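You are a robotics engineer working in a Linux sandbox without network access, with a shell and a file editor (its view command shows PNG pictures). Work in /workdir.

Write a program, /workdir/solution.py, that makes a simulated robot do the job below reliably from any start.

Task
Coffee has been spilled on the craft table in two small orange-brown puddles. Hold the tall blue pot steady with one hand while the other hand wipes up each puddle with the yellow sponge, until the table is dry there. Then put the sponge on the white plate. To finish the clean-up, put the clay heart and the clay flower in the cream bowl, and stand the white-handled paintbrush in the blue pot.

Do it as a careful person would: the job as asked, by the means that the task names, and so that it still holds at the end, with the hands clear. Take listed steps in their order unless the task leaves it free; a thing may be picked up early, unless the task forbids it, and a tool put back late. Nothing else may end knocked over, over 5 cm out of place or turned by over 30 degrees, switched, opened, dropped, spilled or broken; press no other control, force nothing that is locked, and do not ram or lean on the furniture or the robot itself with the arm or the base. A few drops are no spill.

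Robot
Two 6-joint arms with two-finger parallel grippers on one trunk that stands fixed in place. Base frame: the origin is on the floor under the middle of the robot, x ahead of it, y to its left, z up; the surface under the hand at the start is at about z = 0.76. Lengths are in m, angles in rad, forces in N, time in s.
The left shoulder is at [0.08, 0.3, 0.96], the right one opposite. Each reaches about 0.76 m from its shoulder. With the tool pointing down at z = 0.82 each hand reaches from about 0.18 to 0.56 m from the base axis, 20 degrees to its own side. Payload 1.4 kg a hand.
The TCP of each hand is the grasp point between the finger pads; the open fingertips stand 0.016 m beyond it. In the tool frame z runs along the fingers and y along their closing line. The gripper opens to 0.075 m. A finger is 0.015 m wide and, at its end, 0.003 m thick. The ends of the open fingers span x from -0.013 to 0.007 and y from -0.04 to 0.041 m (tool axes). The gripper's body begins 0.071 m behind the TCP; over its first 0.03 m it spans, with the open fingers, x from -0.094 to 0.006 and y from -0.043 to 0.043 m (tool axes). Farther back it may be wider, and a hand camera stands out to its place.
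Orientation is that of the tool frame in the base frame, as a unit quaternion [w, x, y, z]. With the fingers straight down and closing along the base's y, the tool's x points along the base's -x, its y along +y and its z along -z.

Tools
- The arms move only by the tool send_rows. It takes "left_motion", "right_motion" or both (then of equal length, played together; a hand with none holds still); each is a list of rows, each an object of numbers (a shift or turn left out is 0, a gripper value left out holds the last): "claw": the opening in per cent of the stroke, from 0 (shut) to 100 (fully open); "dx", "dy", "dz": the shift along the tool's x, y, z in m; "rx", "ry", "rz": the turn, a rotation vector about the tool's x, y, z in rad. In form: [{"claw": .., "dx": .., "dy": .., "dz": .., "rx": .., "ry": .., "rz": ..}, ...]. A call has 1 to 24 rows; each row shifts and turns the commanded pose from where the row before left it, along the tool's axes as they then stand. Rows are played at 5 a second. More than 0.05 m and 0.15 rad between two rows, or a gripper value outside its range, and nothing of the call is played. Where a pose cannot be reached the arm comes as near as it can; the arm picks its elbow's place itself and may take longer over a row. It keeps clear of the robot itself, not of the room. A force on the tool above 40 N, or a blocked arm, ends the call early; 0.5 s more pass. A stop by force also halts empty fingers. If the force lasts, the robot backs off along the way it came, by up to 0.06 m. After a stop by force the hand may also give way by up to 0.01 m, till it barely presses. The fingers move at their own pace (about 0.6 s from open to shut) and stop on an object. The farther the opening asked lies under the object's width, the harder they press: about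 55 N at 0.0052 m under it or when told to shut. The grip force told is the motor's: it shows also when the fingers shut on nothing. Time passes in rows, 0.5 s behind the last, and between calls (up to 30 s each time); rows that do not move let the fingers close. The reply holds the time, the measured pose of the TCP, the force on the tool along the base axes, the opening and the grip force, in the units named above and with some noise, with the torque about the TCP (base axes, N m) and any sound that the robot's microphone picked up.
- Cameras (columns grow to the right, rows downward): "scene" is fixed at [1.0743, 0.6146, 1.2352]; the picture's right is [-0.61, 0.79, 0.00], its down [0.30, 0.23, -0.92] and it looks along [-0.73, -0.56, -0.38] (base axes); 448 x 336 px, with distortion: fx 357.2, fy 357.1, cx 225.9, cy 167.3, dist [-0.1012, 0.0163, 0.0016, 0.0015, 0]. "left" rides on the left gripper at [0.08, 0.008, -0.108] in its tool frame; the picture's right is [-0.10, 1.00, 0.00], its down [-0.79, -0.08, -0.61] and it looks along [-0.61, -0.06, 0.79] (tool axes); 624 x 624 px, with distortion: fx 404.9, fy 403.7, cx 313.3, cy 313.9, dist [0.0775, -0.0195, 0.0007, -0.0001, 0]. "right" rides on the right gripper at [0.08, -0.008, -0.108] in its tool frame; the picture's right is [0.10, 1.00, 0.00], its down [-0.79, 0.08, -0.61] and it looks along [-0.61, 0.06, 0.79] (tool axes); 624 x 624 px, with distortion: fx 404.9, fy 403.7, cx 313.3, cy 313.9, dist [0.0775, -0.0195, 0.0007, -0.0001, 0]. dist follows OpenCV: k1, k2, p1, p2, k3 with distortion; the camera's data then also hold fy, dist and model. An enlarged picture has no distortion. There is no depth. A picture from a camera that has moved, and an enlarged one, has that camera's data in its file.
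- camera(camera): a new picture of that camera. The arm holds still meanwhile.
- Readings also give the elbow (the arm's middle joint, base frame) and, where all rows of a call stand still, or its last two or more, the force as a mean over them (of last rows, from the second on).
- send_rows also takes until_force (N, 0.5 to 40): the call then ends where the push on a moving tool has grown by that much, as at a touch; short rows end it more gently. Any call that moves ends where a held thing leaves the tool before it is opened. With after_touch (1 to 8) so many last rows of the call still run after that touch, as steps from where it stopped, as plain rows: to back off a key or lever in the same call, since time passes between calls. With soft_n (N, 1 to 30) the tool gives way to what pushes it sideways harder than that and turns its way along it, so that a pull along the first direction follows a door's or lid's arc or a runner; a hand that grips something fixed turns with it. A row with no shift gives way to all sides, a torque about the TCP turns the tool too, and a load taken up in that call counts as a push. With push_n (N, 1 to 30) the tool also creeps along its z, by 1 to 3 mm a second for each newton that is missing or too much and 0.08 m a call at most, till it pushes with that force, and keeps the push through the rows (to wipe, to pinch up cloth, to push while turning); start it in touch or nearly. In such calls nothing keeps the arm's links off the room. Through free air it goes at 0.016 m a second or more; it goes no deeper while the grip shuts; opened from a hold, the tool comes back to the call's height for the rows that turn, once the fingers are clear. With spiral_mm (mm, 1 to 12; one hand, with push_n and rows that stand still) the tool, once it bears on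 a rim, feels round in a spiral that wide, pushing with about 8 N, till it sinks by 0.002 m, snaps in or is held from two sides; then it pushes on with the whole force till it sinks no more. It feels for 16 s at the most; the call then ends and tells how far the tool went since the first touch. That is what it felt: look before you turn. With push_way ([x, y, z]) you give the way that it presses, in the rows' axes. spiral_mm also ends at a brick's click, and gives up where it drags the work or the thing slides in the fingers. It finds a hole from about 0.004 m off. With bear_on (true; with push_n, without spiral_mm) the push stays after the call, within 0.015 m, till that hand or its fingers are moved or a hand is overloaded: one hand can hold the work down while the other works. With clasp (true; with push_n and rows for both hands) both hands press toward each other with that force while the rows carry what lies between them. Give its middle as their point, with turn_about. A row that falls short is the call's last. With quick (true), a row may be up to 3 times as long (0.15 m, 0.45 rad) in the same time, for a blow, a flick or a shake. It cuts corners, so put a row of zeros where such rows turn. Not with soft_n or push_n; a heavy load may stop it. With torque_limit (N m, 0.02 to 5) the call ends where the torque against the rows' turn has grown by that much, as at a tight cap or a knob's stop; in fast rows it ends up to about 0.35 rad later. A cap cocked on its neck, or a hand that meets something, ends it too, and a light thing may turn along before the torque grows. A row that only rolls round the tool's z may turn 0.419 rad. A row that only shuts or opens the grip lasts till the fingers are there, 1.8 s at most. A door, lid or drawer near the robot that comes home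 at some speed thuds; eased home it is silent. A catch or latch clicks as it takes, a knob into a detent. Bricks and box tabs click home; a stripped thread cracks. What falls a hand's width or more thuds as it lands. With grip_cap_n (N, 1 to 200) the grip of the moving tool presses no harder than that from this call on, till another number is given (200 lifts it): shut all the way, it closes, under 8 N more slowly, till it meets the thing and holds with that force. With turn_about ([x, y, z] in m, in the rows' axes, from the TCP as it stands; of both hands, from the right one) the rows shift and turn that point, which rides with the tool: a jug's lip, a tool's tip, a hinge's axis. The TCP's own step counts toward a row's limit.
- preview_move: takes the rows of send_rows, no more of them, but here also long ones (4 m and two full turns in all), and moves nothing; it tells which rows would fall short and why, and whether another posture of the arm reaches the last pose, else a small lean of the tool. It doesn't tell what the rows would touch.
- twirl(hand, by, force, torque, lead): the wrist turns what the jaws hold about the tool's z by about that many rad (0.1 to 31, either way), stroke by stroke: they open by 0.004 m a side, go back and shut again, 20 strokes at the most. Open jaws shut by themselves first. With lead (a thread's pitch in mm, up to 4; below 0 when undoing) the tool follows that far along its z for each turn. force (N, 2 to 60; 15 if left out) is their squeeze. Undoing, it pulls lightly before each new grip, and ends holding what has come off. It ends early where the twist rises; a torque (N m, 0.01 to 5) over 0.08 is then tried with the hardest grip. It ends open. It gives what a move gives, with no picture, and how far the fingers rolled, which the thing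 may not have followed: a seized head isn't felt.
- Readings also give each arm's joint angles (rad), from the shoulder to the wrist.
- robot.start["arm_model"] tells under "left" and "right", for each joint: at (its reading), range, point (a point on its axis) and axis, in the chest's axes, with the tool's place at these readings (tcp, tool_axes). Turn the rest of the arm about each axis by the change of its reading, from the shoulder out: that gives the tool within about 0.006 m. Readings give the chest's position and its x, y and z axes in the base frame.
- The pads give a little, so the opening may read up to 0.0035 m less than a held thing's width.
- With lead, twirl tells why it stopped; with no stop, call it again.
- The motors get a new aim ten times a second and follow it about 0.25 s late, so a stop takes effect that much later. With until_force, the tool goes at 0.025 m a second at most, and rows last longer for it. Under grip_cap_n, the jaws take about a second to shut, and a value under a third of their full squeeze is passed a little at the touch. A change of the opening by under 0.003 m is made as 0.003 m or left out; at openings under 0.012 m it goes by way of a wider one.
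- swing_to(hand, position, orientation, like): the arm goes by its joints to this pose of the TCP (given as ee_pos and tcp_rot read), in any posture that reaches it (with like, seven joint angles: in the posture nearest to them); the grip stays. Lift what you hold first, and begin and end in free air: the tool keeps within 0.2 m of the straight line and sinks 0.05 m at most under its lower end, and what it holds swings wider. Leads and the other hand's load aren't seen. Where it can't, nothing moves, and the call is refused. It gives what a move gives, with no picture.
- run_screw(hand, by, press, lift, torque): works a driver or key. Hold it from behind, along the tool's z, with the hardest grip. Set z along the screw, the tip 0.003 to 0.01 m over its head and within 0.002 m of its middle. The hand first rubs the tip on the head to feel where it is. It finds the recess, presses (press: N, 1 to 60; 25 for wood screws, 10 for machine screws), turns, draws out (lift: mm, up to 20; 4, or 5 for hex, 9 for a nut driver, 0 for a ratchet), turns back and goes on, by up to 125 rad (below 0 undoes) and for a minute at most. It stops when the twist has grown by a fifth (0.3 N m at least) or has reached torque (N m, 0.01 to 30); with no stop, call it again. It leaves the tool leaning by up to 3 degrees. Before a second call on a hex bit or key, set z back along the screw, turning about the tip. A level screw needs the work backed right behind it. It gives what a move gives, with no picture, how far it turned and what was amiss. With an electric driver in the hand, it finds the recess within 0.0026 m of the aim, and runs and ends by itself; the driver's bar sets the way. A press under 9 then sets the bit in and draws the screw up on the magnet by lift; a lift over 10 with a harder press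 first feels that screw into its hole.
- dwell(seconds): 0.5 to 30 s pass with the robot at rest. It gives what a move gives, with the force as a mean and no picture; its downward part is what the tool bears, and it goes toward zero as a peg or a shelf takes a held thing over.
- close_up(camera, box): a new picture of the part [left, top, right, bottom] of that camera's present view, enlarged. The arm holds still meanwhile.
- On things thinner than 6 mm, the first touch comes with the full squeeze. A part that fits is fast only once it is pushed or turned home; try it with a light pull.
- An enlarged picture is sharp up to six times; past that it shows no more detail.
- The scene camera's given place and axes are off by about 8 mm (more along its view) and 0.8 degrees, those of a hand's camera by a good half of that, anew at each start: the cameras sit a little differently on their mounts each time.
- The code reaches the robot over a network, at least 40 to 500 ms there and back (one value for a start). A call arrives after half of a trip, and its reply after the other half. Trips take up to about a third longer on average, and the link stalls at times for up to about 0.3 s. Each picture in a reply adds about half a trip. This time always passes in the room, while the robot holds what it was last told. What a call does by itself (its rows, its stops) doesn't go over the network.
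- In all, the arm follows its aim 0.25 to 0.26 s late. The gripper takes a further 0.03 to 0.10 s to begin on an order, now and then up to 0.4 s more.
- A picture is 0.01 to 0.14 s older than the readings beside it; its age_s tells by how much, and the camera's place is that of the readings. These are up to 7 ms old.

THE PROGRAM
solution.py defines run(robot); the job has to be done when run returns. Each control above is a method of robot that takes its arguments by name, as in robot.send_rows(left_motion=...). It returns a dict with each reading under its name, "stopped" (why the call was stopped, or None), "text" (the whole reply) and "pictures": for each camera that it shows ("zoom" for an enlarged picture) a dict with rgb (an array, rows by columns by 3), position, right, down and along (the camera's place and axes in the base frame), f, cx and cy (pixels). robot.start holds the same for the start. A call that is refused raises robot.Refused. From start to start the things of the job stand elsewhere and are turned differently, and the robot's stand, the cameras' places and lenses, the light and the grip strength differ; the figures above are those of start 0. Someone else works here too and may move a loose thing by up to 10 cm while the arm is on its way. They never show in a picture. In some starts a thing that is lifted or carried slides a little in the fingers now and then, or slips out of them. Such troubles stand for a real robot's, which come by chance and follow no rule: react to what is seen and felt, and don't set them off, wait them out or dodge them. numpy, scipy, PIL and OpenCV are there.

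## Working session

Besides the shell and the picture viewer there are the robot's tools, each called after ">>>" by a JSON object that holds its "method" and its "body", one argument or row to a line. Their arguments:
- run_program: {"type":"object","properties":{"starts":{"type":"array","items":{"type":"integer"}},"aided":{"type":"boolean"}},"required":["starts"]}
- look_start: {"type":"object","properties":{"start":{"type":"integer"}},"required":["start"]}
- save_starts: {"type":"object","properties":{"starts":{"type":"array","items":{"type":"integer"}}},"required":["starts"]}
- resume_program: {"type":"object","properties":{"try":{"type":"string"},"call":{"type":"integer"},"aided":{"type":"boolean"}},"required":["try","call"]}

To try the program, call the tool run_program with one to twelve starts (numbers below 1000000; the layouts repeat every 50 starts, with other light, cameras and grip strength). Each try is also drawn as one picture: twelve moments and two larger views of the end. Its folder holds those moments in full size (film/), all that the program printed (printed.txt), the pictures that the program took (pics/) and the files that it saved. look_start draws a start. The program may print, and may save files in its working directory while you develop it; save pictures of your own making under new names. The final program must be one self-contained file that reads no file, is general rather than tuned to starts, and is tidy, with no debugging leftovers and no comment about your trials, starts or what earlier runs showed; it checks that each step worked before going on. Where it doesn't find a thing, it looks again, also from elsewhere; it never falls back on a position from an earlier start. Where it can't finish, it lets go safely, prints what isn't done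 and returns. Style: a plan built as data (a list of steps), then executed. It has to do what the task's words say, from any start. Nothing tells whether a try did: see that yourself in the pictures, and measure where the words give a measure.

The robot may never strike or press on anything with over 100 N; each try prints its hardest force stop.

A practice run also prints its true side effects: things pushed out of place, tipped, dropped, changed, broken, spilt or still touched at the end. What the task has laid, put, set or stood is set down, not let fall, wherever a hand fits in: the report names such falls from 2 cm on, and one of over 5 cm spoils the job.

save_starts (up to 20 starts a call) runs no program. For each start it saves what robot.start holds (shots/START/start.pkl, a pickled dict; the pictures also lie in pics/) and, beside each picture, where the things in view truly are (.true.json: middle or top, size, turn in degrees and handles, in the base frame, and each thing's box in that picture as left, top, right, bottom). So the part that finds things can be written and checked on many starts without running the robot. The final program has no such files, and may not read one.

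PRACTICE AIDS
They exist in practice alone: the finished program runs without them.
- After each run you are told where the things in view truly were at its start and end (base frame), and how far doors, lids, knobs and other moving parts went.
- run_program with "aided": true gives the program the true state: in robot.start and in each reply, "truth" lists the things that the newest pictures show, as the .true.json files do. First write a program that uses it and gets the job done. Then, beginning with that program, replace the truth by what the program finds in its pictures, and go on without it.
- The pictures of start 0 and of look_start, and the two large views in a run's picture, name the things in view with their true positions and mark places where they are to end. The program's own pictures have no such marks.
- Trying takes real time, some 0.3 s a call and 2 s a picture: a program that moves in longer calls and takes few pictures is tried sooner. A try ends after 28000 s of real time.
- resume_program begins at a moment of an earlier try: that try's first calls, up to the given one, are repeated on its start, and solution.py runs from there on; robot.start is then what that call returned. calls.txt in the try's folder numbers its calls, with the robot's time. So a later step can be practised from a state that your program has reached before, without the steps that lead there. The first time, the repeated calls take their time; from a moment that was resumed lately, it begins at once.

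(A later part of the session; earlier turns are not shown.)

```bash
cd /workdir && cat parts/p8_steps.py parts/p9_run.py
```

```text
# ------------------------------------------------------------------------ handling

DESTINATION = {"sponge": "plate", "heart": "bowl", "flower": "bowl", "brush": "pot"}


def filling(job, dish):
    return sum(SHAPES[name].level for name in job.put_away if DESTINATION[name] == dish.name)


def destination(job, name):
    place = locate(job, DESTINATION[name])
    place.contents = ()
    return standing_in(place) if name == "brush" else lying_in(name, place, filling(job, place))


def holds(arm):
    """Whether the fingers still feel what they have taken."""
    return bool(arm.grasp) and arm.squeeze > 2 and arm.opening > 0.0025


def close_on(job, arm, grasp):
    """Hover over a thing, look at it once more, come down round it and shut the fingers on it."""
    handling = HANDLING[grasp.name]
    arm.open_to(min(arm.opening, grasp.opening))
    job.move(arm, approach(job.things[grasp.name].pose @ grasp.hold)[0])
    arm.open_to(grasp.opening)
    hover, above, pose = approach(confirm(job, grasp.name, look(job, arm)).pose @ grasp.hold)
    arm.way_out = [above, hover]
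    arm.follow(above)
    arm.settle(above, 0.003)
    confirm(job, grasp.name, look(job, arm))
    arm.settle(pose, 0.012, tries=2)
    if arm.pose[2, 3] - pose[2, 3] < 0.012:     # else the hand has come down on something
        arm.settle(pose, 0.002)
    if arm.pose[2, 3] - pose[2, 3] < 0.005:
        arm.grip(0.0, handling.force)
        arm.grasp = grasp
    if not (holds(arm) and -0.008 - handling.give < arm.opening - grasp.width < 0.008):
        arm.grasp = None
        job.failed_grasps.append(grasp)
        job.distrust(grasp.name)
        arm.open_to(grasp.opening)
        raise Trouble(f"the fingers did not get round the {grasp.name}")


def pick_up(job, arm, grasp):
    close_on(job, arm, grasp)
    thing = job.things.pop(grasp.name)
    if "bowl" in job.things:
        arm.way_out = [out_from_under(thing, job.things["bowl"]) @ pose for pose in arm.way_out]
    arm.withdraw()
    if not holds(arm):
        raise Trouble(f"the {grasp.name} did not come up")


def way_to(job, arm, target):
    cost, way = job.best_way(arm, arm.grasp, target)
    if not np.isfinite(cost):
        name = arm.grasp.name
        let_go(job)
        raise Trouble(f"the {name} cannot be brought there in this grasp")
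    return way


def set_down(job, arm, way, check=lambda: None):
    """Lower what the hand holds until it rests, let go and come away; check is called on the way."""
    grasp = arm.grasp
    arm.way_out = [way[0]]
    for leg in (way[:2], way[2:-1]):
        arm.follow(*leg)
        check()
    for depth in np.arange(0, 0.026, 0.005):
        goal = shift(z=-depth) @ way[-1]
        if joint_room(arm.model.joints(goal)) < 0.015:
            break
        arm.slide(goal)
        if arm.pose[2, 3] - goal[2, 3] > (0.003 if depth else 0.007):
            break
    eased = shift(z=0.003) @ arm.pose
    arm.follow(eased)
    arm.settle(eased, 0.002)
    if not holds(arm):
        raise Trouble(f"the {grasp.name} slipped")
    job.lose(arm.held)
    arm.grasp = None
    arm.grip(grasp.release)
    if arm.opening < grasp.release - 0.001:                     # the fingers bear on the dish's wall
        arm.grip(arm.opening - 0.003)
    if (arm.pose @ np.linalg.inv(grasp.hold))[2, 0] > 0.7:      # a standing thing is left sideways
        arm.open_to(0.04)
        arm.way_out = list(backing_off(eased))
    arm.withdraw()


def park(job, arm, target):
    cost, way = job.best_way(arm, arm.grasp, target)
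    if not np.isfinite(cost):
        raise Stuck(f"there is no room to put the {arm.grasp.name} down")
    job.move(arm, way[0])
    set_down(job, arm, way)


def unhand(arm):
    opening, arm.grasp = arm.grasp.opening, None
    arm.grip(opening)
    arm.withdraw()


def release_pot(job):
    if job.holder("pot"):
        unhand(job.holder("pot"))


def rest(job, arm):
    if joint_distance(arm.model.joints(rest_pose(arm.hand)) - arm.aim) > 0.05:
        job.move(arm, rest_pose(arm.hand))


def push(job, arm, thing, way):
    arm.open_to(0.0)
    job.move(arm, way[0])
    confirm(job, thing.name, look(job, arm))
    arm.way_out = [way[-2], way[-2] @ np.linalg.inv(way[2]) @ way[0]]
    job.lose(replace(thing, xy=thing.xy + (way[-1] - way[2])[:2, 3]))
    arm.follow(way[1])
    arm.settle(way[2], 0.002)
    arm.slide(way[-1], 0.005)
    arm.slide(way[-1])
    arm.withdraw()


def slide_dish(job, arm, grasp, target):
    end = job.best_way(arm, grasp, target)[1][-1]
    close_on(job, arm, grasp)
    try:
        arm.slide(shift(z=0.003) @ arm.pose)
        arm.slide(shift(z=0.003) @ end, 0.004)
        arm.settle(shift(z=0.002) @ end, 0.003)
        arm.slide(shift(z=-0.002) @ end)
    finally:
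        job.lose(arm.held)
        arm.way_out = list(approach(arm.pose)[1::-1])
        unhand(arm)


def rearrange(job, thing, arms, targets):
    """Make a thing graspable: lay it elsewhere, or push it clear, or else ease a dish away from it."""
    parking = job.parking(thing.name, arms, targets())
    _, arm, grasp = job.best_grasp(thing, job.free_arms(), [parking])
    if arm:
        pick_up(job, arm, grasp)
        return park(job, arm, parking)
    _, arm, way = job.best_push(thing, arms, targets())
    if arm:
        return push(job, arm, thing, way)
    for dish in (locate(job, "pot"), locate(job, "bowl")):
        aside = job.aside(dish, thing, arms, targets)
        _, arm, grasp = job.best_grasp(dish, job.free_arms(), [aside])
        if arm:
            return slide_dish(job, arm, grasp, aside)
    raise Stuck(f"there is no way to grasp the {thing.name}")


def take(job, name, arms, targets):
    """Pick a thing up so that it can be brought to what targets() lists; returns the arm that holds it."""
    for _ in range(6):
        if job.holder(name):
            return job.holder(name)
        thing, places = locate(job, name), targets()
        clear_hands(job)
        _, arm, grasp = job.best_grasp(thing, arms, places)
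        if arm:
            pick_up(job, arm, grasp)
        elif job.holder("pot"):
            release_pot(job)
        else:
            rearrange(job, thing, arms, targets)
    raise Stuck(f"the {name} is too hard to get at")


def seen_in(job, guess, place, just_set_down):
    """Whether a new view shows a thing in its dish."""
    if guess.name == "brush":
        place.contents = (STANDING_BRUSH,)
        view = look_at(job, disc(place.xy, 0.05, TABLE + SHAPES["pot"].level), job.free_arms(), "pot")
        pot = sight(job, "pot", view)
        return pot.is_sure(0.6, 0.75) and handle_in(view, pot)
    size, base = SHAPES[place.name].size, HOLLOWS[place.name][0][1] + filling(job, place)
    view = look_at(job, disc(place.xy, 0.05, TABLE + base + 0.02), job.free_arms())
    middle, reach = confirm(job, place.name, view).xy, size + SHAPES[guess.name].size
    thing = find(guess.name, [view], [], (middle - reach, middle + reach), base)
    least_fit = 0.7 if just_set_down or thing.lies_like(guess) else 0.87
    return thing.is_sure(0.7, least_fit) and norm(thing.xy - middle) < 0.55 * size


def lies_in_place(job, name, just_set_down=False):
    """Whether a thing has left the fingers over its dish, and is seen in it."""
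    guess, place = job.things.get(name), job.things.get(DESTINATION[name])
    if name in job.lost and place and norm(guess.xy - place.xy) < SHAPES[place.name].size + 0.01:
        for _ in range(4):
            with suppress(Misplaced):       # the dish may have been moved with the thing in it
                if seen_in(job, guess, locate(job, place.name, but=name), just_set_down):
                    return True
    return False


# --------------------------------------------------------------------------- steps

def survey(job):
    job.views = views = calibrate(job)
    job.things, job.lost = {}, set()
    for name in SHAPES:
        job.things[name] = find(name, views, job.besides(*job.lost))
        if not job.things[name].is_sure():
            job.lost.add(name)
    bare = find_bare_table(views, job.besides(*job.lost))
    if bare is None:
        raise Trouble("the table's edges are not seen")
    job.bare = bare
    locate_all(job)
    job.homes = {name: thing.xy for name, thing in job.things.items()}


def seek_puddles(job):
    puddles = find_puddles(job.views, job.besides(), job.bare)
    if len(puddles) < 2:
        job.views += [look_at(job, disc((np.mean(job.bare), y), 0.13, TABLE), job.free_arms())
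                      for y in (-0.36, -0.12, 0.12, 0.36)]
        raise Trouble("the two puddles are not seen")
    job.puddles = puddles[:2]


def take_sponge(job):
    def targets():
        return [*(wiping(puddle, job.besides("sponge")) for puddle in job.puddles), destination(job, "sponge")]

    hand = "left" if job.puddles[0][:, 1].mean() > locate(job, "pot").xy[1] else "right"
    return take(job, "sponge", [job.arms[hand]], targets)


def hold_pot(job):
    wiper = take_sponge(job)
    if job.holder("pot"):
        return
    pot, arm = job.things["pot"], job.other(wiper)
    targets = [wiping(puddle, job.besides()) for puddle in job.puddles]
    candidates, options = job.open_grasps(pot, [arm]), []
    for cost, _, grasp in candidates[::1 + len(candidates) // 50]:
        with arm.reserving(approach(pot.pose @ grasp.hold)):
            options.append((cost + sum(job.best_way(wiper, wiper.grasp, target)[0] for target in targets), grasp))
    cost, grasp = min(options, key=COST, default=(np.inf, None))
    if not np.isfinite(cost):
        let_go(job)
        raise Trouble("no hold on the pot leaves room to wipe")
    close_on(job, arm, grasp)


def wipe_puddles(job):
    while job.puddles:
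        wet = job.puddles[0]
        for faintest in (0.05, 0.08, 0.12, 0.12):
            recover(job)
            hold_pot(job)
            arm = job.holder("sponge")
            hover, *lap = way_to(job, arm, wiping(wet, job.besides()))
            a, b, c, d = shift(z=-0.012) @ lap[::2]
            job.move(arm, hover)
            arm.way_out = [hover]
            arm.follow(a, b, c, d, a, c, b, d, c, b, a, d, a, step=0.008)
            arm.withdraw()
            wet = wet_points(job, job.puddles[0], faintest)
            if not len(wet):
                break
        else:
            raise Trouble("a puddle is still wet")
        job.puddles.pop(0)


def bring(job, name):
    place = DESTINATION[name]
    arm = watcher = take(job, name, job.free_arms(), lambda: [destination(job, name)])
    rest(job, job.other(arm))
    way, planned_at = way_to(job, arm, destination(job, name)), job.things[place].xy
    job.move(arm, way[0])
    if name == "brush":
        watcher = job.other(arm)
        with arm.reserving([*way, *backing_off(way[-1])]):
            view = watch_brush(job, arm)
    else:
        view = look(job, watcher)
    way = shift(*confirm(job, place, view).xy - planned_at) @ way
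    set_down(job, arm, way, lambda: confirm(job, place, look(job, watcher)))


def put_away(job, name):
    if not lies_in_place(job, name):
        bring(job, name)
        if not lies_in_place(job, name, just_set_down=True):
            job.lost.add(DESTINATION[name])
            raise Trouble(f"the {name} is not seen in its place")
    del job.things[name]
    job.lost.remove(name)
    job.put_away.append(name)


def clear_hands(job):
    for arm in sorted(job.free_arms(), key=lambda arm: arm is not job.moved_last):
        with suppress(Blocked):         # the other arm may have to make way first
            rest(job, arm)
    for arm in job.free_arms():
        rest(job, arm)


def let_go(job):
    release_pot(job)
    for arm in job.arms.values():
        if arm.grasp:
            name, hold = arm.grasp.name, arm.grasp.hold     # the table turns back what has swivelled too far
            arm.grasp = min(grasps(name), key=lambda grasp: norm(twist_between(grasp.hold, hold)))
            rest(job, job.other(arm))
            park(job, arm, job.parking(name, [arm], []))


def recover(job):
    """Note what has left the fingers, and come away from the table."""
    for arm in job.arms.values():
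        if arm.grasp:
            arm.read(job.robot.dwell(seconds=0.5))
            if not holds(arm):
                job.lose(arm.held)
                job.failed_grasps.append(arm.grasp)
                arm.grasp = None
    for arm in job.free_arms():
        arm.withdraw()


# ---------------------------------------------------------------------------- plan

@dataclass(frozen=True)
class Step:
    text: str
    action: callable
    arguments: tuple = ()
    needs: str = "look over the table"      # the step without which it is left out
    tries: int = 8


PLAN = [
    Step("look over the table", survey, needs="", tries=3),
    Step("find the puddles", seek_puddles, tries=3),
    Step("take the sponge", take_sponge, needs="find the puddles"),
    Step("hold the pot steady", hold_pot, needs="take the sponge"),
    Step("wipe the puddles dry", wipe_puddles, needs="hold the pot steady"),
    Step("let go of the pot", release_pot),
    Step("put the sponge on the plate", put_away, ("sponge",)),
    Step("put the clay heart in the bowl", put_away, ("heart",)),
    Step("put the clay flower in the bowl", put_away, ("flower",)),
    Step("stand the paintbrush in the pot", put_away, ("brush",)),
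    Step("take the hands clear", clear_hands, needs=""),
]
AFTER_FAILURE = Step("put down what is held", let_go)


def carry_out(job, step):
    for _ in range(step.tries):
        try:
            recover(job)
            step.action(job, *step.arguments)
            return True
        except (Trouble, Stuck, job.robot.Refused) as trouble:
            print(f"{step.text}: {trouble}")
            if isinstance(trouble, Stuck):
                break
    return False


def run(robot):
    job, undone = Job(robot), []
    for step in PLAN:
        if step.needs in undone or not carry_out(job, step):
            undone.append(step.text)
            carry_out(job, AFTER_FAILURE)
    print("Not done: " + "; ".join(undone) if undone else "All done.")
```

```bash
cd /workdir && cat parts/p3_find.py parts/p5_arm.py
```

```text
# -------------------------------------------------------------------------- things

def draw_outline(discs=(), polygon=None):
    """Evenly spaced points round a union of discs (x, y, r) and a polygon, all given in mm."""
    canvas = np.zeros((1000, 1000), np.uint8)
    for x, y, r in discs:
        cv2.circle(canvas, (round(500 + 4 * x), round(500 + 4 * y)), round(4 * r), 1, -1)
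    if polygon:
        cv2.fillPoly(canvas, [np.round(500 + 4 * np.array(polygon)).astype(np.int32)], 1)
    contour = cv2.findContours(canvas, cv2.RETR_EXTERNAL, cv2.CHAIN_APPROX_NONE)[0][0][:, 0]
    return (contour[::max(len(contour) // 100, 6)] - 500) / 4000


@dataclass(frozen=True, eq=False)
class Shape:
    """What a thing looks like from above, and the room that it takes."""
    outline: np.ndarray     # its most telling level edge
    level: float            # height of that edge over the table
    colour: str             # colour map that is high inside the edge
    period: float           # turn after which it looks the same; 0 if it is round
    match: float            # least score of a true find
    solids: tuple           # upright cylinders (x, y, radius, height) that cover it

    @property
    def size(self):
        return norm(self.outline).max()

    @property
    def points(self):
        return np.vstack([at_height(self.outline[::3], 0.0), at_height(self.outline[1::3], self.level)])


PETALS = ((-26.3, -10.7, 10.3), (-22.3, 17, 12.2), (3.1, 27, 12.6),
          (24.1, 1.2, 12.1), (15.6, -28.9, 9.4), (-12.8, -28.5, 11.1))
DOME = (-2, -5, 23)
BRUSH_HALF = 0.093          # the bristles are at the brush's +x end
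SHAPES = {
    "pot": Shape(draw_outline([(0, 0, 34)]), 0.094, "blue", 0, 0.68, ((0, 0, 0.036, 0.095),)),
    "bowl": Shape(draw_outline([(0, 0, 74)]), 0.067, "cream", 0, 0.64, ((0, 0, 0.075, 0.068),)),
    "plate": Shape(draw_outline([(0, 0, 99.5)]), 0.019, "white", 0, 0.65, ((0, 0, 0.1, 0.02),)),
    "sponge": Shape(draw_outline(polygon=[(-44.5, -30), (44.5, -30), (44.5, 30), (-44.5, 30)]),
                    0.031, "green", np.pi, 0.62,
                    tuple((x, y, 0.018, 0.032) for x in (-0.03, 0, 0.03) for y in (-0.014, 0.014))),
    "flower": Shape(draw_outline(PETALS + (DOME,)), 0.013, "pale", 2 * np.pi, 0.55,
                    ((0, 0, 0.04, 0.014), (-0.002, -0.005, 0.022, 0.035))),
    "heart": Shape(draw_outline([(-14.3, 11.2, 14.2), (14.3, 11.2, 14.2)],
                                [(0, -26), (24, 0.8), (0, 11), (-24, 0.8)]),
                   0.01, "pale", 2 * np.pi, 0.7, ((0, 0.003, 0.03, 0.012),)),
    "brush": Shape(draw_outline(polygon=[(-93, -2), (93, -3.5), (93, 3.5), (-93, 2)]),
                   0.004, "pale", 2 * np.pi, 0.7,
                   tuple((x, 0, 0.006, 0.007) for x in np.linspace(-0.09, 0.09, 15))),
}
STANDING_BRUSH = (0, 0, 0.068, 0.175)       # the room over the pot that it may lean into


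@dataclass(eq=False)
class Thing:
    name: str
    xy: np.ndarray
    yaw: float
    base: float = 0.0       # height of its underside over the table
    score: float = 1.0
    in_view: float = 1.0    # share of it that the pictures showed
    contents: tuple = ()    # solids of what has been put in it
    upturned: object = None     # if it lies upside down: the pose of its mirror image, in its own frame

    @property
    def fit(self):
        """The score of the part in view, as a share of what a true find has at least."""
        return self.score / max(self.in_view, 0.15) / SHAPES[self.name].match

    def is_sure(self, least_in_view=0.7, least_fit=1.0):
        return self.in_view > least_in_view and self.fit > least_fit

    def lies_like(self, other):
        period = SHAPES[self.name].period
        return norm(self.xy - other.xy) < 0.014 and (not period or abs(wrap(self.yaw - other.yaw, period)) < 15 * DEG)

    @property
    def rim(self):
        return apply(self.pose, at_height(SHAPES[self.name].outline[::5], SHAPES[self.name].level))

    @property
    def pose(self):
        return shift(*self.xy, TABLE + self.base) @ turn("z", self.yaw)

    @property
    def solids(self):
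        solids = np.array(SHAPES[self.name].solids + self.contents, float)
        solids[:, :2] = apply(self.pose, at_height(solids[:, :2], 0.0))[:, :2]
        return solids + (0, 0, 0, self.base)

    def hull(self):
        circles = [(x, y, radius, z) for x, y, radius, height in self.solids for z in (0, height)]
        if self.name == "bowl":         # things may lie under its overhang
            circles = [(*self.xy, radius + 0.005, z) for radius, z in HOLLOWS["bowl"]]
        return np.vstack([ring((x, y), radius, TABLE + z) for x, y, radius, z in circles])


# ------------------------------------------------------------------ finding things

WORK_AREA = ((0.22, -0.7), (0.8, 0.68))


def ramp(value, low, high):
    return np.clip((value - low) / (high - low), 0, 1)


def colour_maps(rgb, seen):
    """How much each pixel has each colour, from 0 to 1, judged against the wood in the picture."""
    red, green, blue = np.moveaxis(np.log(rgb + 6), -1, 0)
    warm, cool = red - green, blue - green
    wood = seen & (warm > -0.02) & (warm < 0.4) & (cool < -0.17) & (cool > -0.8) & (green > 4.6)
    plain = wood & (cool < -0.22)
    wood_warm, wood_cool = np.median([warm[plain], cool[plain]], 1) if plain.sum() > 200 else (0.2, -0.36)
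    light = ramp(green, 4.2, 4.6) * ramp(warm, -0.12, -0.04)
    grey = np.minimum(ramp(cool / wood_cool, 0.3, 0.1), ramp(green, 5.45, 5.35))
    return {"blue": ramp(blue - red, 0.05, 0.3) * ramp(green, 5.2, 4.8),
            "green": ramp(wood_warm - warm, 0.26, 0.4) * ramp(-cool, 0.03, 0.15),
            "white": ramp(cool / wood_cool, 0.5, 0.3) * ramp(green, 4.7, 5.1),
            "pale": ramp(cool / wood_cool, 0.85, 0.55) * light,
            "cream": ramp(cool / wood_cool, 1.15, 0.85) * light * (1 - grey),
            "red": ramp(warm - wood_warm, 0.1, 0.3),
            "wood": wood * ramp(cool / wood_cool, 0.45, 0.65)}


def edge_field(rgb):
    """Strength and direction of edges as complex numbers, with the angle doubled."""
    light = np.log(rgb + 20)
    slope = cv2.Sobel(light, -1, 0, 1, scale=1 / 8) + 1j * cv2.Sobel(light, -1, 1, 0, scale=1 / 8)
    tensor = (slope**2).mean(-1)
    return tensor / (abs(tensor) + 0.025**2)


def top_views(views, grid, z, hiders=()):
    """For each view: the plane z from above, where it is seen, and how much the view counts there."""
    points = at_height(grid.xy, z)
    for view in views:
        open_to_view = np.ones_like(view.free)
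        for thing in hiders:
            pixels = np.clip(view.project(thing.hull()), -5000, 5000).astype(np.int32)
            cv2.fillConvexPoly(open_to_view, cv2.convexHull(pixels), 0)
        footprint = view.footprint(points)
        smooth = blur(view.rgb, np.clip(0.4 * grid.step / footprint.min(), 0.5, 4))
        flat, seen = view.from_above(np.dstack([smooth, open_to_view]), grid, z)
        seen = grow(seen & (flat[..., 3] > 0.5), -1)
        if seen.any():
            yield np.ascontiguousarray(flat[..., :3]), seen, seen / (footprint**2 + 0.0007**2)


def evidence(name, views, grid, others, base):
    """Layers over the grid, averaged over the views: two of edges, the thing's colour, red, and 'seen'."""
    shape = SHAPES[name]
    hiders = [thing for thing in others if SHAPES[thing.name].level > shape.level + 0.015]
    total = np.zeros(grid.shape + (5,), np.float32)
    for flat, seen, weight in top_views(views, grid, TABLE + base + shape.level, hiders):
        colours, edges = colour_maps(flat, seen), edge_field(blur(flat, 0.0007 / grid.step))
        colour = colours[shape.colour].astype(np.float32)
        if name == "brush":                     # keep only what is thin
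            kernel = cv2.getStructuringElement(cv2.MORPH_ELLIPSE, (round(0.018 / grid.step) | 1,) * 2)
            colour = cv2.morphologyEx(colour, cv2.MORPH_TOPHAT, kernel)
        total += np.dstack([edges.real, edges.imag, colour, colours["red"], seen]) * weight[..., None]
    return total / np.maximum(total[..., 4:], 1e-6)


def probes(name, yaw):
    """Points about a thing's middle, and the weight of each evidence layer at each of them."""
    def group(points, *weights):
        return points, np.stack(np.broadcast_arrays(*weights, points[:, 0])[:-1], -1) / len(points)

    def stretch(start, end, y=0.0):
        return np.linspace((start, y), (end, y), round((end - start) / 0.002))

    if name == "brush":
        groups = [group(stretch(-0.092, 0.05), 0, 0, 0.65, 0), group(stretch(0.079, 0.091), 0, 0, -0.1, 0.4),
                  group(stretch(-0.108, -0.095), 0, 0, -0.1, -0.1), group(stretch(0.06, 0.073), 0, 0, 0, -0.2),
                  *(group(stretch(-0.09, 0.09, y), 0, 0, -0.2, 0) for y in (-0.007, 0.007))]
    else:
        outline = SHAPES[name].outline
        along = np.roll(outline, -1, 0) - np.roll(outline, 1, 0)
        across = 2 * (np.arctan2(along[:, 1], along[:, 0]) + yaw) + np.pi
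        groups = [group(outline, 0.7 * np.cos(across), 0.7 * np.sin(across), 0, 0),
                  group(np.vstack([outline[::2] * k for k in (0.3, 0.6, 0.85)]), 0, 0, 0.45, 0),
                  group(outline[::2] * (1 + 0.016 / norm(outline[::2]))[:, None], 0, 0, -0.25, 0)]
    points, weights = (np.vstack(part) for part in zip(*groups))
    return points @ turn("z", yaw)[:2, :2].T, weights


def search(name, views, grid, others, base):
    """The best place and turn for a thing on a coarse grid, off the other things."""
    layers = evidence(name, views, grid, others, base)
    reach = norm(probes(name, 0.0)[0]).max()
    half = int(reach / grid.step) + 2
    vacant = np.ones(grid.shape, bool)
    for x, y, radius, _ in (solid for thing in others if thing.name != "bowl" for solid in thing.solids):
        vacant &= norm(grid.xy - (x, y)) > radius + 0.004
    best = Thing(name, grid.low, 0.0, base, -1.0)
    for yaw in np.arange(0, SHAPES[name].period or 1e-3, 2.5 * grid.step / reach):
        points, weights = probes(name, yaw)
        kernel = np.zeros((2 * half + 1, 2 * half + 1, 4), np.float32)
        np.add.at(kernel, tuple(np.round(points / grid.step + half).astype(int).T), weights)
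        score = vacant * sum(cv2.filter2D(layers[..., k], -1, kernel[..., k], borderType=cv2.BORDER_CONSTANT)
                             for k in np.flatnonzero(weights.any(0)))
        cell = np.unravel_index(score.argmax(), score.shape)
        if score[cell] > best.score:
            best = Thing(name, grid.xy[cell], yaw, base, score[cell])
    return best


def refine(thing, views, others):
    """The thing fitted finely, within some millimetres of where it was found."""
    shape, size = SHAPES[thing.name], SHAPES[thing.name].size
    grid = Grid(thing.xy - size - 0.04, thing.xy + size + 0.04, 0.001)
    layers = blur(evidence(thing.name, views, grid, others, thing.base), 0.8)
    moves = np.array(list(product(range(-3, 4), repeat=2)))
    for step in (0.0022, 0.001, 0.0004):
        options = []
        for yaw in thing.yaw + np.arange(-3, 4) * step / size if shape.period else [0.0]:
            points, weights = probes(thing.name, yaw)
            cells = ((thing.xy + step * moves[:, None] + points - grid.low) / grid.step).astype(np.float32)
            values = cv2.remap(layers, cells[..., 1], cells[..., 0], cv2.INTER_LINEAR)
            score = (values[..., :4] * weights).sum((1, 2))
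            k = score.argmax()
            options.append(replace(thing, xy=thing.xy + step * moves[k], yaw=yaw, score=score[k],
                                   in_view=values[k, :, 4].mean()))
        thing = max(options, key=lambda option: option.score)
    return thing


def find(name, views, others, area=WORK_AREA, base=0.0):
    return refine(search(name, views, Grid(*area, 0.002), others, base), views, others)


def either_way_up(flower, view):
    """The flower as it was found, or as it lies on its dome, tipped to some side, if that fits clearly better."""
    least_score = max(flower.score + 0.04, 0.62 * flower.in_view)
    for toward in np.arange(0, 360, 20) * DEG:
        frame = (shift(*flower.xy, TABLE + 0.031) @ turn("z", toward) @ turn("y", 27 * DEG)
                 @ MIRROR @ shift(z=-TABLE - SHAPES["flower"].level))
        image = find("flower", [view.within(frame)], [], ((-0.075, -0.075), (0.075, 0.075)))
        if image.score > max(flower.score, least_score):
            flower = replace(flower, score=image.score, upturned=np.linalg.inv(flower.pose) @ frame @ image.pose)
    return flower


def handle_in(view, pot):
    """Whether the brush's white handle shows as a streak against the pot's dark inside."""
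    grid = Grid(pot.xy - 0.04, pot.xy + 0.04, 0.001)
    for flat, seen, _ in top_views([view], grid, TABLE + SHAPES["pot"].level):
        streaks = cv2.morphologyEx(flat[..., 0], cv2.MORPH_TOPHAT, np.ones((13, 13), np.uint8)) > 35
        return (streaks & seen & (norm(grid.xy - pot.xy) < 0.026)).sum() > 35
    return False


def rod_scores(view, poses):
    """How well a view shows a rod like the brush within 0.01 m of each pose, before any background."""
    red, green, blue = np.moveaxis(np.log(blur(view.rgb, 0.8) + 20), -1, 0)
    layers = np.dstack([0.6 * green, blue - red, red - green, view.free])
    axis = apply(poses, np.outer(np.linspace(-0.087, 0.087, 96), (1, 0, 0)) + (0, 0, SHAPES["brush"].level))
    aside = np.cross(poses[:, None, :3, 0], axis - view.pose[:3, 3])
    aside /= norm(aside)[..., None]
    strips = [cv2.remap(layers, view.project(axis + offset * aside).astype(np.float32), None, cv2.INTER_LINEAR)
              for offset in np.linspace(-0.017, 0.017, 35)]
    strips = np.reshape(strips, (35, len(poses), 12, 8, 4)).mean(3)
    middle = (strips[5:-7] + strips[7:-5]) / 2
    to_left, to_right = (middle - strips[:-12])[..., :3], (middle - strips[12:])[..., :3]
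    contrast = (to_left * to_right).sum(-1) / (np.maximum(norm(to_left), norm(to_right)) + 1e-6)
    seen = middle[..., 3] > 0.7
    return ((ramp(contrast, 0.03, 0.15) * seen).sum(-1) / np.maximum(seen.sum(-1), 7)).max(0)


def coffee_map(views, grid, things):
    """Where the table looks like coffee, where like wood, and where it is seen at all."""
    total = np.zeros(grid.shape + (3,), np.float32)
    for flat, seen, weight in top_views(views, grid, TABLE, things):
        colours = colour_maps(flat, seen)
        total += np.dstack([colours["red"], colours["wood"], seen]) * weight[..., None]
    return np.moveaxis(total / np.maximum(total[..., 2:], 1e-6) > 0.6, -1, 0)


def find_bare_table(views, things):
    """The x of the table's front edge, and of the mat that covers its far side."""
    grid = Grid((0.22, -0.3), (0.85, 0.3), 0.002)
    _, wood, seen = coffee_map(views, grid, things)
    bare = np.flatnonzero(wood.sum(1) > 0.4 * seen.sum(1))
    run = max(np.split(bare, 1 + np.flatnonzero(np.diff(bare) > 3)), key=len)
    return grid.xy[run[[0, -1]], 0, 0] if len(run) > 100 else None


def find_puddles(views, things, bare):
    """The points of each coffee-coloured patch that has bare wood round it, largest first."""
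    grid = Grid((bare[0] + 0.012, WORK_AREA[0][1]), (bare[1], WORK_AREA[1][1]), 0.002)
    coffee, wood, seen = coffee_map(views, grid, things)
    count, labels = cv2.connectedComponents(grow(grow(coffee, -2), 2).astype(np.uint8))
    puddles = []
    for patch in (labels == k for k in range(1, count)):
        round_it = grow(patch, 7) & ~grow(patch, 2) & seen
        if 0.0005 < patch.sum() * grid.step**2 < 0.012 and wood[round_it].sum() > 0.72 * round_it.sum():
            puddles.append(grid.xy[patch | grow(patch, 5) & ~seen])
    return sorted(puddles, key=len, reverse=True)


def stain_map(view, grid, things, dry):
    """How much warmer in colour each cell is than the dry wood beside it, and where that is seen."""
    for flat, seen, _ in top_views([view], grid, TABLE, things):
        warm = np.log((flat[..., 0] + 6) / (flat[..., 1] + 6))
        wood = dry & (colour_maps(flat, seen)["wood"] > 0.5)
        if wood.sum() > 300:
            return (warm - np.percentile(warm[wood], 90)) * seen, seen
    return np.zeros(grid.shape), np.zeros(grid.shape, bool)


# ---------------------------------------------------------------------------- arms

FULL_SQUEEZE = 200      # the grip cap that stands for none


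class Trouble(Exception):
    """A step did not go as planned, and may be tried again."""


class Blocked(Trouble):
    """An arm has not moved, because something is in its way."""


class Misplaced(Trouble):
    """A thing is not seen where it was."""


class Stuck(Exception):
    """A step cannot be done."""


class Arm:
    """One arm, moved and read in the corrected base frame."""
    LAG = np.array([0.015, 0.03, 0.03, 0.03, 0.02, 0.02])      # most that free joints trail their aim

    def __init__(self, robot, hand):
        self.robot, self.hand, self.model = robot, hand, ArmModel(hand)
        self.read(robot.start)
        self.aim = self.joints
        self.grasp = None
        self.way_out = []           # poses that lead back from a thing into free air
        self.reserved = []

    def read(self, reply):
        w, x, y, z = reply[f"{self.hand}_tcp_rot"]
        self.joints = inverse(self.hand, make_pose(reply[f"{self.hand}_ee_pos"], Rotation.from_quat([x, y, z, w])))
        self.opening = reply[f"{self.hand}_grip_width"]
        self.squeeze = reply[f"{self.hand}_finger_force"]

    @property
    def pose(self):
        return self.model.pose(self.joints)

    @property
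    def balls(self):
        """The hand and what it carries; a dish that it holds stays on the table."""
        balls, carries = hand_balls(self.hand, self.opening), self.grasp and self.grasp.name not in HOLLOWS
        return np.vstack([balls, at_height(self.grasp.load, 0.0)]) if carries else balls

    @property
    def held(self):
        """The held thing, as it would lie on the table under the hand."""
        pose = self.pose @ np.linalg.inv(self.grasp.hold)
        return Thing(self.grasp.name, pose[:2, 3], np.arctan2(pose[1, 0], pose[0, 0]))

    @contextmanager
    def reserving(self, poses):
        """Keep the other arm out of the room that this one needs at these poses."""
        self.reserved = poses
        try:
            yield
        finally:
            self.reserved = []

    def send(self, rows, **options):
        reply = self.robot.send_rows(**{f"{self.hand}_motion": rows}, **options)
        self.read(reply)
        hitch = reply["stopped"] or "out of reach" in reply["text"] and f"the {self.hand} hand fell short"
        if hitch:
            self.aim = self.joints
        return hitch

    def drive(self, path):
        """Play a path of joint readings."""
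        while len(path):
            part, path = path[:24], path[24:]
            poses = forward(self.hand, np.array([self.aim, *part]))
            hitch = self.send([dict(zip(("dx", "dy", "dz", "rx", "ry", "rz"), twist_between(a, b).tolist()))
                               for a, b in zip(poses, poses[1:])])
            if hitch:
                raise Trouble(hitch)
            self.aim = part[-1]

    def follow(self, *poses, step=0.012):
        """Lead the aim through the poses on straight lines."""
        corners = [self.model.pose(self.aim), *poses]
        self.drive(self.model.joints(np.vstack([line(a, b, step) for a, b in zip(corners, corners[1:])])))

    def slide(self, pose, step=0.008):
        """Go straight to the pose, keeping the lead that the aim now has over the soft joints."""
        lead = np.clip(self.aim - self.joints, -self.LAG, self.LAG)
        self.drive(self.model.joints(line(self.pose, pose, step)) + lead)

    def settle(self, pose, tolerance, tries=3):
        for _ in range(tries):
            if norm(twist_between(self.pose, pose)[:3]) > tolerance:
                self.slide(pose)

    def grip(self, opening, force=FULL_SQUEEZE):
        self.send([{"claw": float(np.clip(100 * opening / FULL_OPENING, 0, 100))}, {"dx": 0}], grip_cap_n=force)

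    def open_to(self, opening):
        if abs(self.opening - opening) > 0.002:
            self.grip(opening)

    def withdraw(self):
        way, self.way_out = self.way_out, []
        if way:
            self.follow(*way, step=0.01)

    def locate(self, view):
        """Give a view its true pose, and mask what the hand and its load hide in it."""
        tool = self.model.pose(view.joints)
        view.pose = tool @ self.model.mount()
        parts = [np.array(list(product((-0.094, 0.008), (-0.075, 0.075), (-0.056, -0.09))))]
        parts += [np.array([(x, side * y, z) for z, edge, thick in FINGER_SLICES + ((0.016, -0.008, 0.003),)
                            for x in (edge, 0.0065) for y in (self.opening / 2, self.opening / 2 + thick)])
                  for side in (-1, 1)]
        if self.grasp:
            parts.append(1.15 * self.grasp.load)
        hidden = np.zeros_like(view.free)
        for part in parts:
            pixels = np.clip(view.project(apply(tool, part)), -9000, 9000).astype(np.int32)
            cv2.fillConvexPoly(hidden, cv2.convexHull(pixels), 1)
        view.free = (~grow(hidden, round(0.008 * view.focal[0]))).astype(np.uint8)
        return view

    def picture(self):
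        return View(self.robot.camera(camera=self.hand)["pictures"][self.hand], self.hand)
```

```bash
cd /workdir && cat parts/p6_plan.py
```

```text
# -------------------------------------------------------------------------- grasps

PAD = np.array([(x, 0, 0.016 - up) for up in np.arange(0, 0.04, 0.001)
                for x in np.arange(0.0065, -0.008 - 0.8 * up, -0.001)])


@dataclass(frozen=True)
class Handling:
    """How a thing is taken between the fingers."""
    tips: float         # height of the fingertips over the table
    top: float          # height up to which the pads touch it
    force: float
    most_lean: float    # of the fingers' broad side towards the table
    give: float = 0.0   # how much narrower it may get in the grip


HANDLING = {"pot": Handling(0.072, 0.095, 20, 10 * DEG),
            "bowl": Handling(0.052, 0.068, 20, 10 * DEG),
            "sponge": Handling(0.011, 0.032, 8.5, 20 * DEG, 0.035),
            "heart": Handling(0.003, 0.009, 30, 25 * DEG),
            "flower": Handling(0.002, 0.013, FULL_SQUEEZE, 15 * DEG),
            "brush": Handling(0.002, 0.009, FULL_SQUEEZE, 30 * DEG)}


@dataclass(eq=False)
class Grasp:
    name: str
    points: np.ndarray  # of the thing, in its frame
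    hold: np.ndarray    # the tool's pose in the thing's frame
    width: float
    cost: float

    @property
    def opening(self):
        return min(self.width + 0.026, FULL_OPENING)

    @property
    def release(self):
        return min(self.width + 0.01 + HANDLING[self.name].give, FULL_OPENING)

    @property
    def load(self):
        """Points of the held thing in the tool frame."""
        return apply(np.linalg.inv(self.hold), self.points)

    def is_like(self, other):
        return self.name == other.name and abs(self.hold[:3, 1] @ other.hold[:3, 1]) > np.cos(18 * DEG)


def rim_pinches(outline):
    """Pinches of a flat thing's rim that still hold when they are aimed some millimetres off."""
    rim = np.vstack([outline + (np.roll(outline, 1, 0) - outline) * k / 8 for k in range(8)])
    offsets = np.arange(-0.04, 0.04, 0.001)
    for angle in np.arange(0, np.pi, 5 * DEG):
        axes = turn("z", angle)[:2, :2]
        along, across = (rim @ axes).T
        touched = abs(across - offsets[:, None]) < 0.006
        high, low = np.where(touched, along, -1).argmax(1), np.where(touched, along, 1).argmin(1)
        width = along[high] - along[low]
        chord = np.arctan2(across[high] - across[low], width)
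        slant = np.max([abs(chord + np.arctan(np.gradient(along[end], offsets))) for end in (high, low)], 0)
        fails = (slant > 25 * DEG) | (width > 0.066) | (width < 0.04)
        leeway = abs(offsets[:, None] - offsets[fails]).min(1)
        k = leeway.argmax()
        if leeway[k] > 0.0045:
            middle = axes @ (along[low[k]] + width[k] / 2, offsets[k])
            yield *middle, angle, width[k], 0.008 / leeway[k] + slant[k] + 0.025 / (FULL_OPENING - width[k])


def pinches(name):
    """Where a thing can be pinched, in its own frame: x, y, closing direction, width and cost."""
    if name in HOLLOWS:
        radius = HOLLOWS[name][-1][0] + 0.002
        return [(*radius * heading(angle), angle, 0.005, 0) for angle in np.arange(0, 2 * np.pi, 15 * DEG)]
    if name == "sponge":
        return [(x, 0, np.pi / 2, 0.06, 25 * abs(x)) for x in (-0.012, 0, 0.012)]
    if name == "brush":
        return [(x, 0, np.pi / 2, 0.007, 10 * abs(x - 0.03) + (abs(x) > 0.06))
                for x in (-0.07, -0.045, -0.02, 0, 0.02, 0.035, 0.05, 0.068)]
    return list(rim_pinches(SHAPES[name].outline))


@lru_cache
def grasps(name):
    handling, points, found = HANDLING[name], SHAPES[name].points, []
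    places, flare = pinches(name), np.eye(4)
    if name in HOLLOWS:
        slope = np.arctan2(*np.diff(HOLLOWS[name], axis=0)[-1])
        flare = shift(z=handling.top) @ turn("y", slope) @ shift(z=-handling.top)
    for tilt in np.arange(-handling.most_lean, 46 * DEG, 5 * DEG):
        pad = apply(tool_pose((0, 0, 0), 0, tilt), PAD)
        rise = handling.tips - pad[:, 2].min()
        touching = pad[pad[:, 2] + rise < handling.top, 0]
        back = touching.min() + np.ptp(touching) / 2 if name in HOLLOWS else touching.mean()
        found += [Grasp(name, points, shift(x, y) @ turn("z", angle) @ flare @ turn("z", side)
                        @ tool_pose((-back, 0, rise), 0, tilt), width, cost + 0.5 * tilt**2)
                  for x, y, angle, width, cost in places for side in (-np.pi / 2, np.pi / 2)]
    return found


def grasps_of(thing):
    """The grasps for a thing as it now lies."""
    if thing.upturned is None:
        return grasps(thing.name)
    tipped = (replace(grasp, points=apply(thing.upturned, grasp.points), hold=thing.upturned @ grasp.hold @ MIRROR)
              for grasp in grasps(thing.name))
    return [grasp for grasp in tipped if apply(grasp.hold, OPEN_TIPS)[:, 2].min() > 0.008]


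# ------------------------------------------------------------------------- targets

SQUEEZED_SPONGE = (0.033, 0.02)     # half length and half width of what it surely touches


@dataclass
class Target:
    """Ways to bring a held thing somewhere: for each, the thing's poses in order, and a cost."""
    ways: np.ndarray
    costs: np.ndarray
    upright: bool = False       # the thing ends standing, so the hand has to leave it sideways


def tightness(gap):
    """The cost of passing something this closely."""
    return np.where(gap > 0.003, 0.008 / np.clip(gap, 0.003, 0.04) - 0.2, np.inf)


def lowered(poses, height):
    """Ways that come straight down on each of the poses from this height."""
    return shift(z=np.linspace(height, 0, 4)) @ poses[:, None]


def lying_in(name, dish, layer):
    """The thing laid in the middle of a dish, on a layer of what lies there already."""
    yaw, tip_x, tip_y = every(np.arange(0, 360, 15) * DEG, (-0.15, 0, 0.15), (-0.15, 0, 0.15))
    poses = turn("x", tip_x) @ turn("y", tip_y) @ turn("z", yaw)
    points, wall = apply(poses, SHAPES[name].points), np.array(HOLLOWS[dish.name])
    floor = np.maximum(np.interp(norm(points[..., :2]), *wall.T), wall[0, 1] + layer)
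    rest = shift(*dish.xy, TABLE + (floor - points[..., 2]).max(1)) @ poses
    return Target(lowered(rest, wall[-1, 1] + 0.015 - layer), 4 * np.hypot(tip_x, tip_y))


def standing_in(pot):
    """The brush stood on its handle's end on the pot's floor, leaning a little."""
    toward, lean, spin = every(np.arange(0, 360, 45), (8, 16), np.arange(0, 360, 15)) * DEG
    foot = shift(*pot.xy, TABLE + HOLLOWS["pot"][0][1]) @ turn("z", toward) @ shift(-0.045 * np.tan(lean))
    rest = foot @ turn("y", lean - np.pi / 2) @ turn("x", spin) @ shift(BRUSH_HALF, 0, -SHAPES["brush"].level)
    return Target(lowered(rest, 0.115), 1.5 * lean, upright=True)


def gap_of_thing(name, poses, things):
    return gap_to_things(at_height(apply(poses, SHAPES[name].points), 0.0), things)


def wiping(puddle, things):
    """The sponge set down at one corner of a puddle and led round it, over all of its edge."""
    ways, costs = [], []
    for yaw, (margin, cost) in product(np.arange(0, 360, 10) * DEG, ((0.012, 0), (0.004, 0.6), (-0.004, 1.5))):
        local = puddle @ turn("z", yaw)[:2, :2]
        spare = SQUEEZED_SPONGE - np.ptp(local, axis=0) / 2
        half = np.maximum(-spare, 0.008) + margin
        for ahead in {0.0, max(spare[0] - 0.005, 0.0)}:     # a small stain may also go under one end
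            middle = (local.min(0) + local.max(0)) / 2 - (ahead, 0)
            lap = middle + half * [(-1, -1), (-1, -1), (-1, 0), (-1, 1), (0, 1), (1, 1), (1, 0), (1, -1), (0, -1)]
            ways.append(turn("z", yaw) @ shift(*lap.T, TABLE + np.r_[0.03, np.zeros(8)]))
            costs.append(cost + 10 * ahead)
    ways = np.array(ways)
    return Target(ways, costs + tightness(gap_of_thing("sponge", ways, things).min(1) + 0.004))


# ------------------------------------------------------------------------ planning

SAFE_HEIGHT = 0.105     # over the table, clear of anything that may stand on it
COST = itemgetter(0)    # of an option


class Job:
    """The arms, what is known about the table, and how to get about on it."""

    def __init__(self, robot):
        self.robot = robot
        self.arms = {hand: Arm(robot, hand) for hand in SIDE}
        self.views = []             # of the table as it was at first
        self.things = {}            # what stands on the table itself
        self.lost = set()           # things whose place is only a guess
        self.doubts = Counter()     # how often a close view has not shown a thing
        self.failed_grasps = []
        self.homes = {}             # where the things stood at first
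        self.put_away = []
        self.puddles = []           # the points of each puddle that is still wet
        self.moved_last = None
        self.bare = (0.2, 0.9)      # x from the table's front edge to the mat

    def other(self, arm):
        return next(other for other in self.arms.values() if other is not arm)

    def holder(self, name):
        return next((arm for arm in self.arms.values() if arm.grasp and arm.grasp.name == name), None)

    def free_arms(self):
        return [arm for arm in self.arms.values() if arm is not self.holder("pot")]

    def lose(self, thing):
        self.things[thing.name] = thing
        self.lost.add(thing.name)

    def distrust(self, name):
        """Something is amiss at this thing: it and its neighbours are to be looked at again."""
        self.lost |= {thing.name for thing in self.besides() if not self.holder(thing.name)
                      and norm(thing.xy - self.things[name].xy) < SHAPES[thing.name].size + 0.18}

    def besides(self, *names):
        return [thing for thing in self.things.values() if thing.name not in names]

    def gaps(self, arm, poses, balls, ignore=None):
        """How far the arm stays from table, things and other arm at these tool poses; fingertips may touch the table."""
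        placed, other = arm_balls(arm.hand, poses, balls), self.other(arm)
        taken = arm_balls(other.hand, np.array([other.pose, *other.way_out, *other.reserved]), other.balls)
        x, _, z, radius = np.moveaxis(placed, -1, 0)
        over_table = np.where(radius > 0.004, z - TABLE, 1)
        over_mat = np.maximum(self.bare[1] + 0.005 - x, z - TABLE - 0.005)
        return np.stack([(np.minimum(over_table, over_mat) - radius).min(-1),
                         gap_to_things(placed, self.besides(ignore)),
                         gap_to_balls(placed, taken.reshape(-1, 4)) - 0.015], -1)

    def way_costs(self, arm, ways, balls, limits, ignore=None):
        """The cost of each way of tool poses; infinite if it is blocked or costs more than its limit."""
        room = joint_room(arm.model.joints(ways)).min(1)
        costs = np.where(room > 0.05, 0.06 / np.clip(room, 0.05, 0.6) - 0.1, np.inf)
        open_ways = costs < limits
        if open_ways.any():
            costs[open_ways] += tightness(self.gaps(arm, ways[open_ways], balls, ignore).min((1, 2)))
        return np.where(costs < limits, costs, np.inf)

    def best_way(self, arm, grasp, target, limit=np.inf):
        """The cost and the tool poses of the best way to a target with this grasp."""
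        ways = target.ways @ grasp.hold
        whole = np.concatenate([ways, backing_off(ways[:, -1])], 1) if target.upright else ways
        costs = target.costs + self.way_costs(arm, whole, hand_balls(arm.hand, grasp.release),
                                              min(limit, 99) - target.costs, grasp.name)
        return costs.min(), ways[costs.argmin()]

    def open_grasps(self, thing, arms):
        """The cost, arm and grasp of each way to take a thing, cheapest first."""
        candidates, options = grasps_of(thing), []
        ways = approach(thing.pose @ np.array([grasp.hold for grasp in candidates]))
        for arm in arms:
            balls = hand_balls(arm.hand, max(grasp.opening for grasp in candidates))
            options += [(cost + grasp.cost + sum(map(grasp.is_like, self.failed_grasps)), arm, grasp)
                        for cost, grasp in zip(self.way_costs(arm, ways, balls, np.inf, thing.name), candidates)]
        return sorted((option for option in options if np.isfinite(option[0])), key=COST)

    def best_grasp(self, thing, arms, targets):
        """The cost, arm and grasp with which a thing is best taken and brought to all the targets."""
        best = (np.inf, None, None)
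        for cost, arm, grasp in self.open_grasps(thing, arms):
            for k, target in enumerate(targets):
                least = sum(later.costs.min() for later in targets[k:])
                if cost + least + 0.1 >= best[0]:
                    break
                cost += self.best_way(arm, grasp, target, best[0] - cost)[0]
            else:
                best = min(best, (cost, arm, grasp), key=COST)
        return best

    def room_for(self, name, points):
        """How much bare, dry table a thing has round it, for each placing of its points."""
        room = [gap_to_things(at_height(points, 0.0), self.besides(name)),
                points[..., 0].min(-1) - self.bare[0] - 0.01, self.bare[1] + 0.02 - points[..., 0].max(-1)]
        return np.min(room + [cKDTree(wet).query(points[..., :2])[0].min(-1) for wet in self.puddles], 0)

    def lying_costs(self, name, poses, arms, targets):
        """For each pose in which a thing might be left on the table: the cost of going on from there."""
        room = self.room_for(name, apply(poses, SHAPES[name].points))
        free, costs = room > 0.01, np.full(len(poses), np.inf)
        for arm, grasp in product(arms, grasps(name)[::3] if free.any() else []):
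            first = self.way_costs(arm, approach(poses[free] @ grasp.hold), hand_balls(arm.hand, grasp.opening),
                                   costs[free] - grasp.cost, name)
            if np.isfinite(first).any():
                onward = sum(self.best_way(arm, grasp, target)[0] for target in targets)
                costs[free] = np.minimum(costs[free], grasp.cost + 2 * first + onward)
        return costs + tightness(room - 0.007)

    def parking(self, name, arms, targets):
        """The thing laid on bare table, where it can be taken anew and brought to the targets."""
        x, y, yaw = every(np.linspace(*self.bare, 7)[1:-1], np.arange(-0.42, 0.43, 0.06), np.arange(0, 360, 30) * DEG)
        poses = shift(x, y, TABLE) @ turn("z", yaw)
        return Target(lowered(poses, 0.05), self.lying_costs(name, poses, arms, targets))

    def best_push(self, thing, arms, targets):
        """The cost, arm and tool poses for sliding a thing with shut fingers to where it can be grasped."""
        toward, length = every(np.arange(0, 360, 20) * DEG, (0.03, 0.05, 0.075, 0.1, 0.13))
        slides = shift(*(np.linspace(0, length, 5).T * heading(toward).T[..., None]))
        costs = 10 * length + self.lying_costs(thing.name, slides[:, -1] @ thing.pose, arms, targets)
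        costs += tightness(gap_of_thing(thing.name, slides[:, 1:] @ thing.pose, self.besides(thing.name)).min(1))
        yaw, tilt, roll, slack = every(np.arange(-90, 91, 15) * DEG, np.arange(0, 61, 7.5) * DEG,
                                       np.arange(-90, 91, 45) * DEG, (0.014, 0.022, 0.032))
        best = (np.inf, None, None)
        for arm, k in product(self.free_arms(), np.flatnonzero(np.isfinite(costs))):
            along, across = ((thing.rim[:, :2] - thing.xy) @ turn("z", toward[k])[:2, :2]).T
            behind = thing.xy + (along[abs(across) < 0.015].min() - slack)[:, None] * heading(toward[k])
            start = tool_pose(at_height(behind, 0.0), azimuth(arm.hand, thing.xy) + yaw, tilt, roll=roll)
            start[:, 2, 3] = TABLE + 0.004 - apply(start, PAD)[..., 2].min(1)
            touch = shift(*(slack - 0.004) * heading(toward[k])[:, None]) @ start
            ways = np.concatenate([approach(start), slides[k, 1:] @ touch[:, None]], 1)
            balls = hand_balls(arm.hand, 0.0)
            total = costs[k] + 40 * slack + tightness(gap_to_things(place_balls(start, balls), [thing]))
            total += self.way_costs(arm, ways, balls, min(best[0], 99) - total, thing.name)
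            best = min(best, (total.min(), arm, ways[total.argmin()]), key=COST)
        return best

    def aside(self, dish, thing, arms, targets):
        """A dish slid to about where it stood at first, so that it is out of a thing's way."""
        toward, length = every(np.arange(0, 360, 30) * DEG, (0.018, 0.034))
        places = self.homes[dish.name] + length[:, None] * heading(toward)
        slides = shift(*np.linspace((0, 0), places - dish.xy, 4).T)
        points = apply(slides, dish.hull())
        gaps = gap_to_things(at_height(points, 0.0), self.besides(dish.name))
        costs = (np.where(norm(places - dish.xy) > 0.013, 25 * length, np.inf)
                 + tightness(self.room_for(dish.name, points[:, -1]))
                 + tightness(gaps[:, 1:].min(1) - np.minimum(gaps[:, 0], 0)))
        for k in np.flatnonzero(np.isfinite(costs)):
            self.things[dish.name] = replace(dish, xy=places[k])
            costs[k] += self.best_grasp(thing, arms, targets())[0]
        self.things[dish.name] = dish
        return Target(slides @ dish.pose, costs)

    def route(self, arm, goal, height):
        """Joint readings to pass on the shortest clear way to a tool pose, at this height if possible."""
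        balls, ends = arm.balls, np.array([arm.aim, arm.model.joints(goal)])

        def room_at(joints):
            poses = arm.model.pose(joints)
            return poses[:, :3, 3], self.gaps(arm, poses, balls), gap_to_table(place_balls(poses, balls))

        def detours(pose):
            up, back, tilt = every((0.035, 0.07, 0.11, 0.16), (0, 0.03, 0.08), (0, 0.35))
            frame = shift(*pose[:3, 3]) @ turn("z", azimuth(arm.hand, pose[:3, 3]))
            joints = arm.model.joints(frame @ shift(-back, 0, up) @ turn("y", -tilt) @ np.linalg.inv(frame) @ pose)
            return list(np.clip(joints[joint_room(joints) > -0.25], JOINT_LOW + 0.04, JOINT_HIGH - 0.04))

        @lru_cache(None)
        def leg(a, b):
            """The least gap and height between two nodes; near the ends, less is asked for."""
            places, gaps, heights = room_at(joint_line(nodes[a], nodes[b], 0.05))
            away = places[:, None] - end_places
            tight = gaps < (end_gaps - 0.002 + 0.15 * norm(away)[..., None]).min(1)
            low = heights < (end_heights - 0.004 + 0.7 * norm(away[..., :2])).min(1)
            return gaps[tight].min(initial=1), heights[low].min(initial=1)

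        end_places, end_gaps, end_heights = room_at(ends)
        outward = [ends[0], *detours(arm.model.pose(ends[0])), arm.model.joints(rest_pose(arm.hand))]
        nodes = outward + detours(goal) + [ends[1]]
        routes = [(0, a, b, len(nodes) - 1) for a in range(len(outward)) for b in range(len(outward), len(nodes))]
        routes.sort(key=lambda route: joint_distance(np.diff([nodes[k] for k in route], axis=0)).sum())
        for needed, route in product(((0.028, height), (0.015, height), (0.015, 0.02), (0.006, 0.01)), routes):
            if all(np.greater(leg(a, b), needed).all() for a, b in (route[:2], route[2:], route[1:3])):
                return [nodes[k] for k in sorted(set(route))]
        raise Blocked(f"the {arm.hand} arm has no clear way")

    def move(self, arm, goal):
        corners = self.route(arm, goal, 0.03 if arm is self.holder("sponge") else SAFE_HEIGHT)
        step, self.moved_last = 0.08 if arm.grasp else 0.1, arm
        arm.drive(np.vstack([[*joint_line(a, b, step), b] for a, b in zip(corners, corners[1:])]))


def rest_pose(hand):
    return tool_pose((0.3, 0.36 * SIDE[hand], 0.98), 0.25 * SIDE[hand], 5 * DEG)


def approach(poses):
    """Ways down to each grasping pose, from where the hand's camera sees what lies under the fingers."""
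    slant = np.maximum(-poses[..., 2, 0], 0)
    hover = shift(z=0.065 + 0.05 * slant) @ poses @ shift(0.012 + 0.04 * slant, 0, -0.012)
    return np.stack([hover, shift(z=0.025) @ poses, poses], -3)


def out_from_under(thing, bowl):
    """The shift that takes a thing from under the bowl's overhang, if it lies there."""
    nearest = min(thing.rim[:, :2] - bowl.xy, key=norm)
    return shift(*nearest * max((SHAPES["bowl"].size + 0.006) / norm(nearest) - 1, 0))


def backing_off(poses):
    """Ways on which the open fingers come off a standing thing."""
    return np.stack([shift(z=0.015) @ poses, shift(z=0.025) @ poses @ shift(z=-0.06)], -3)
```

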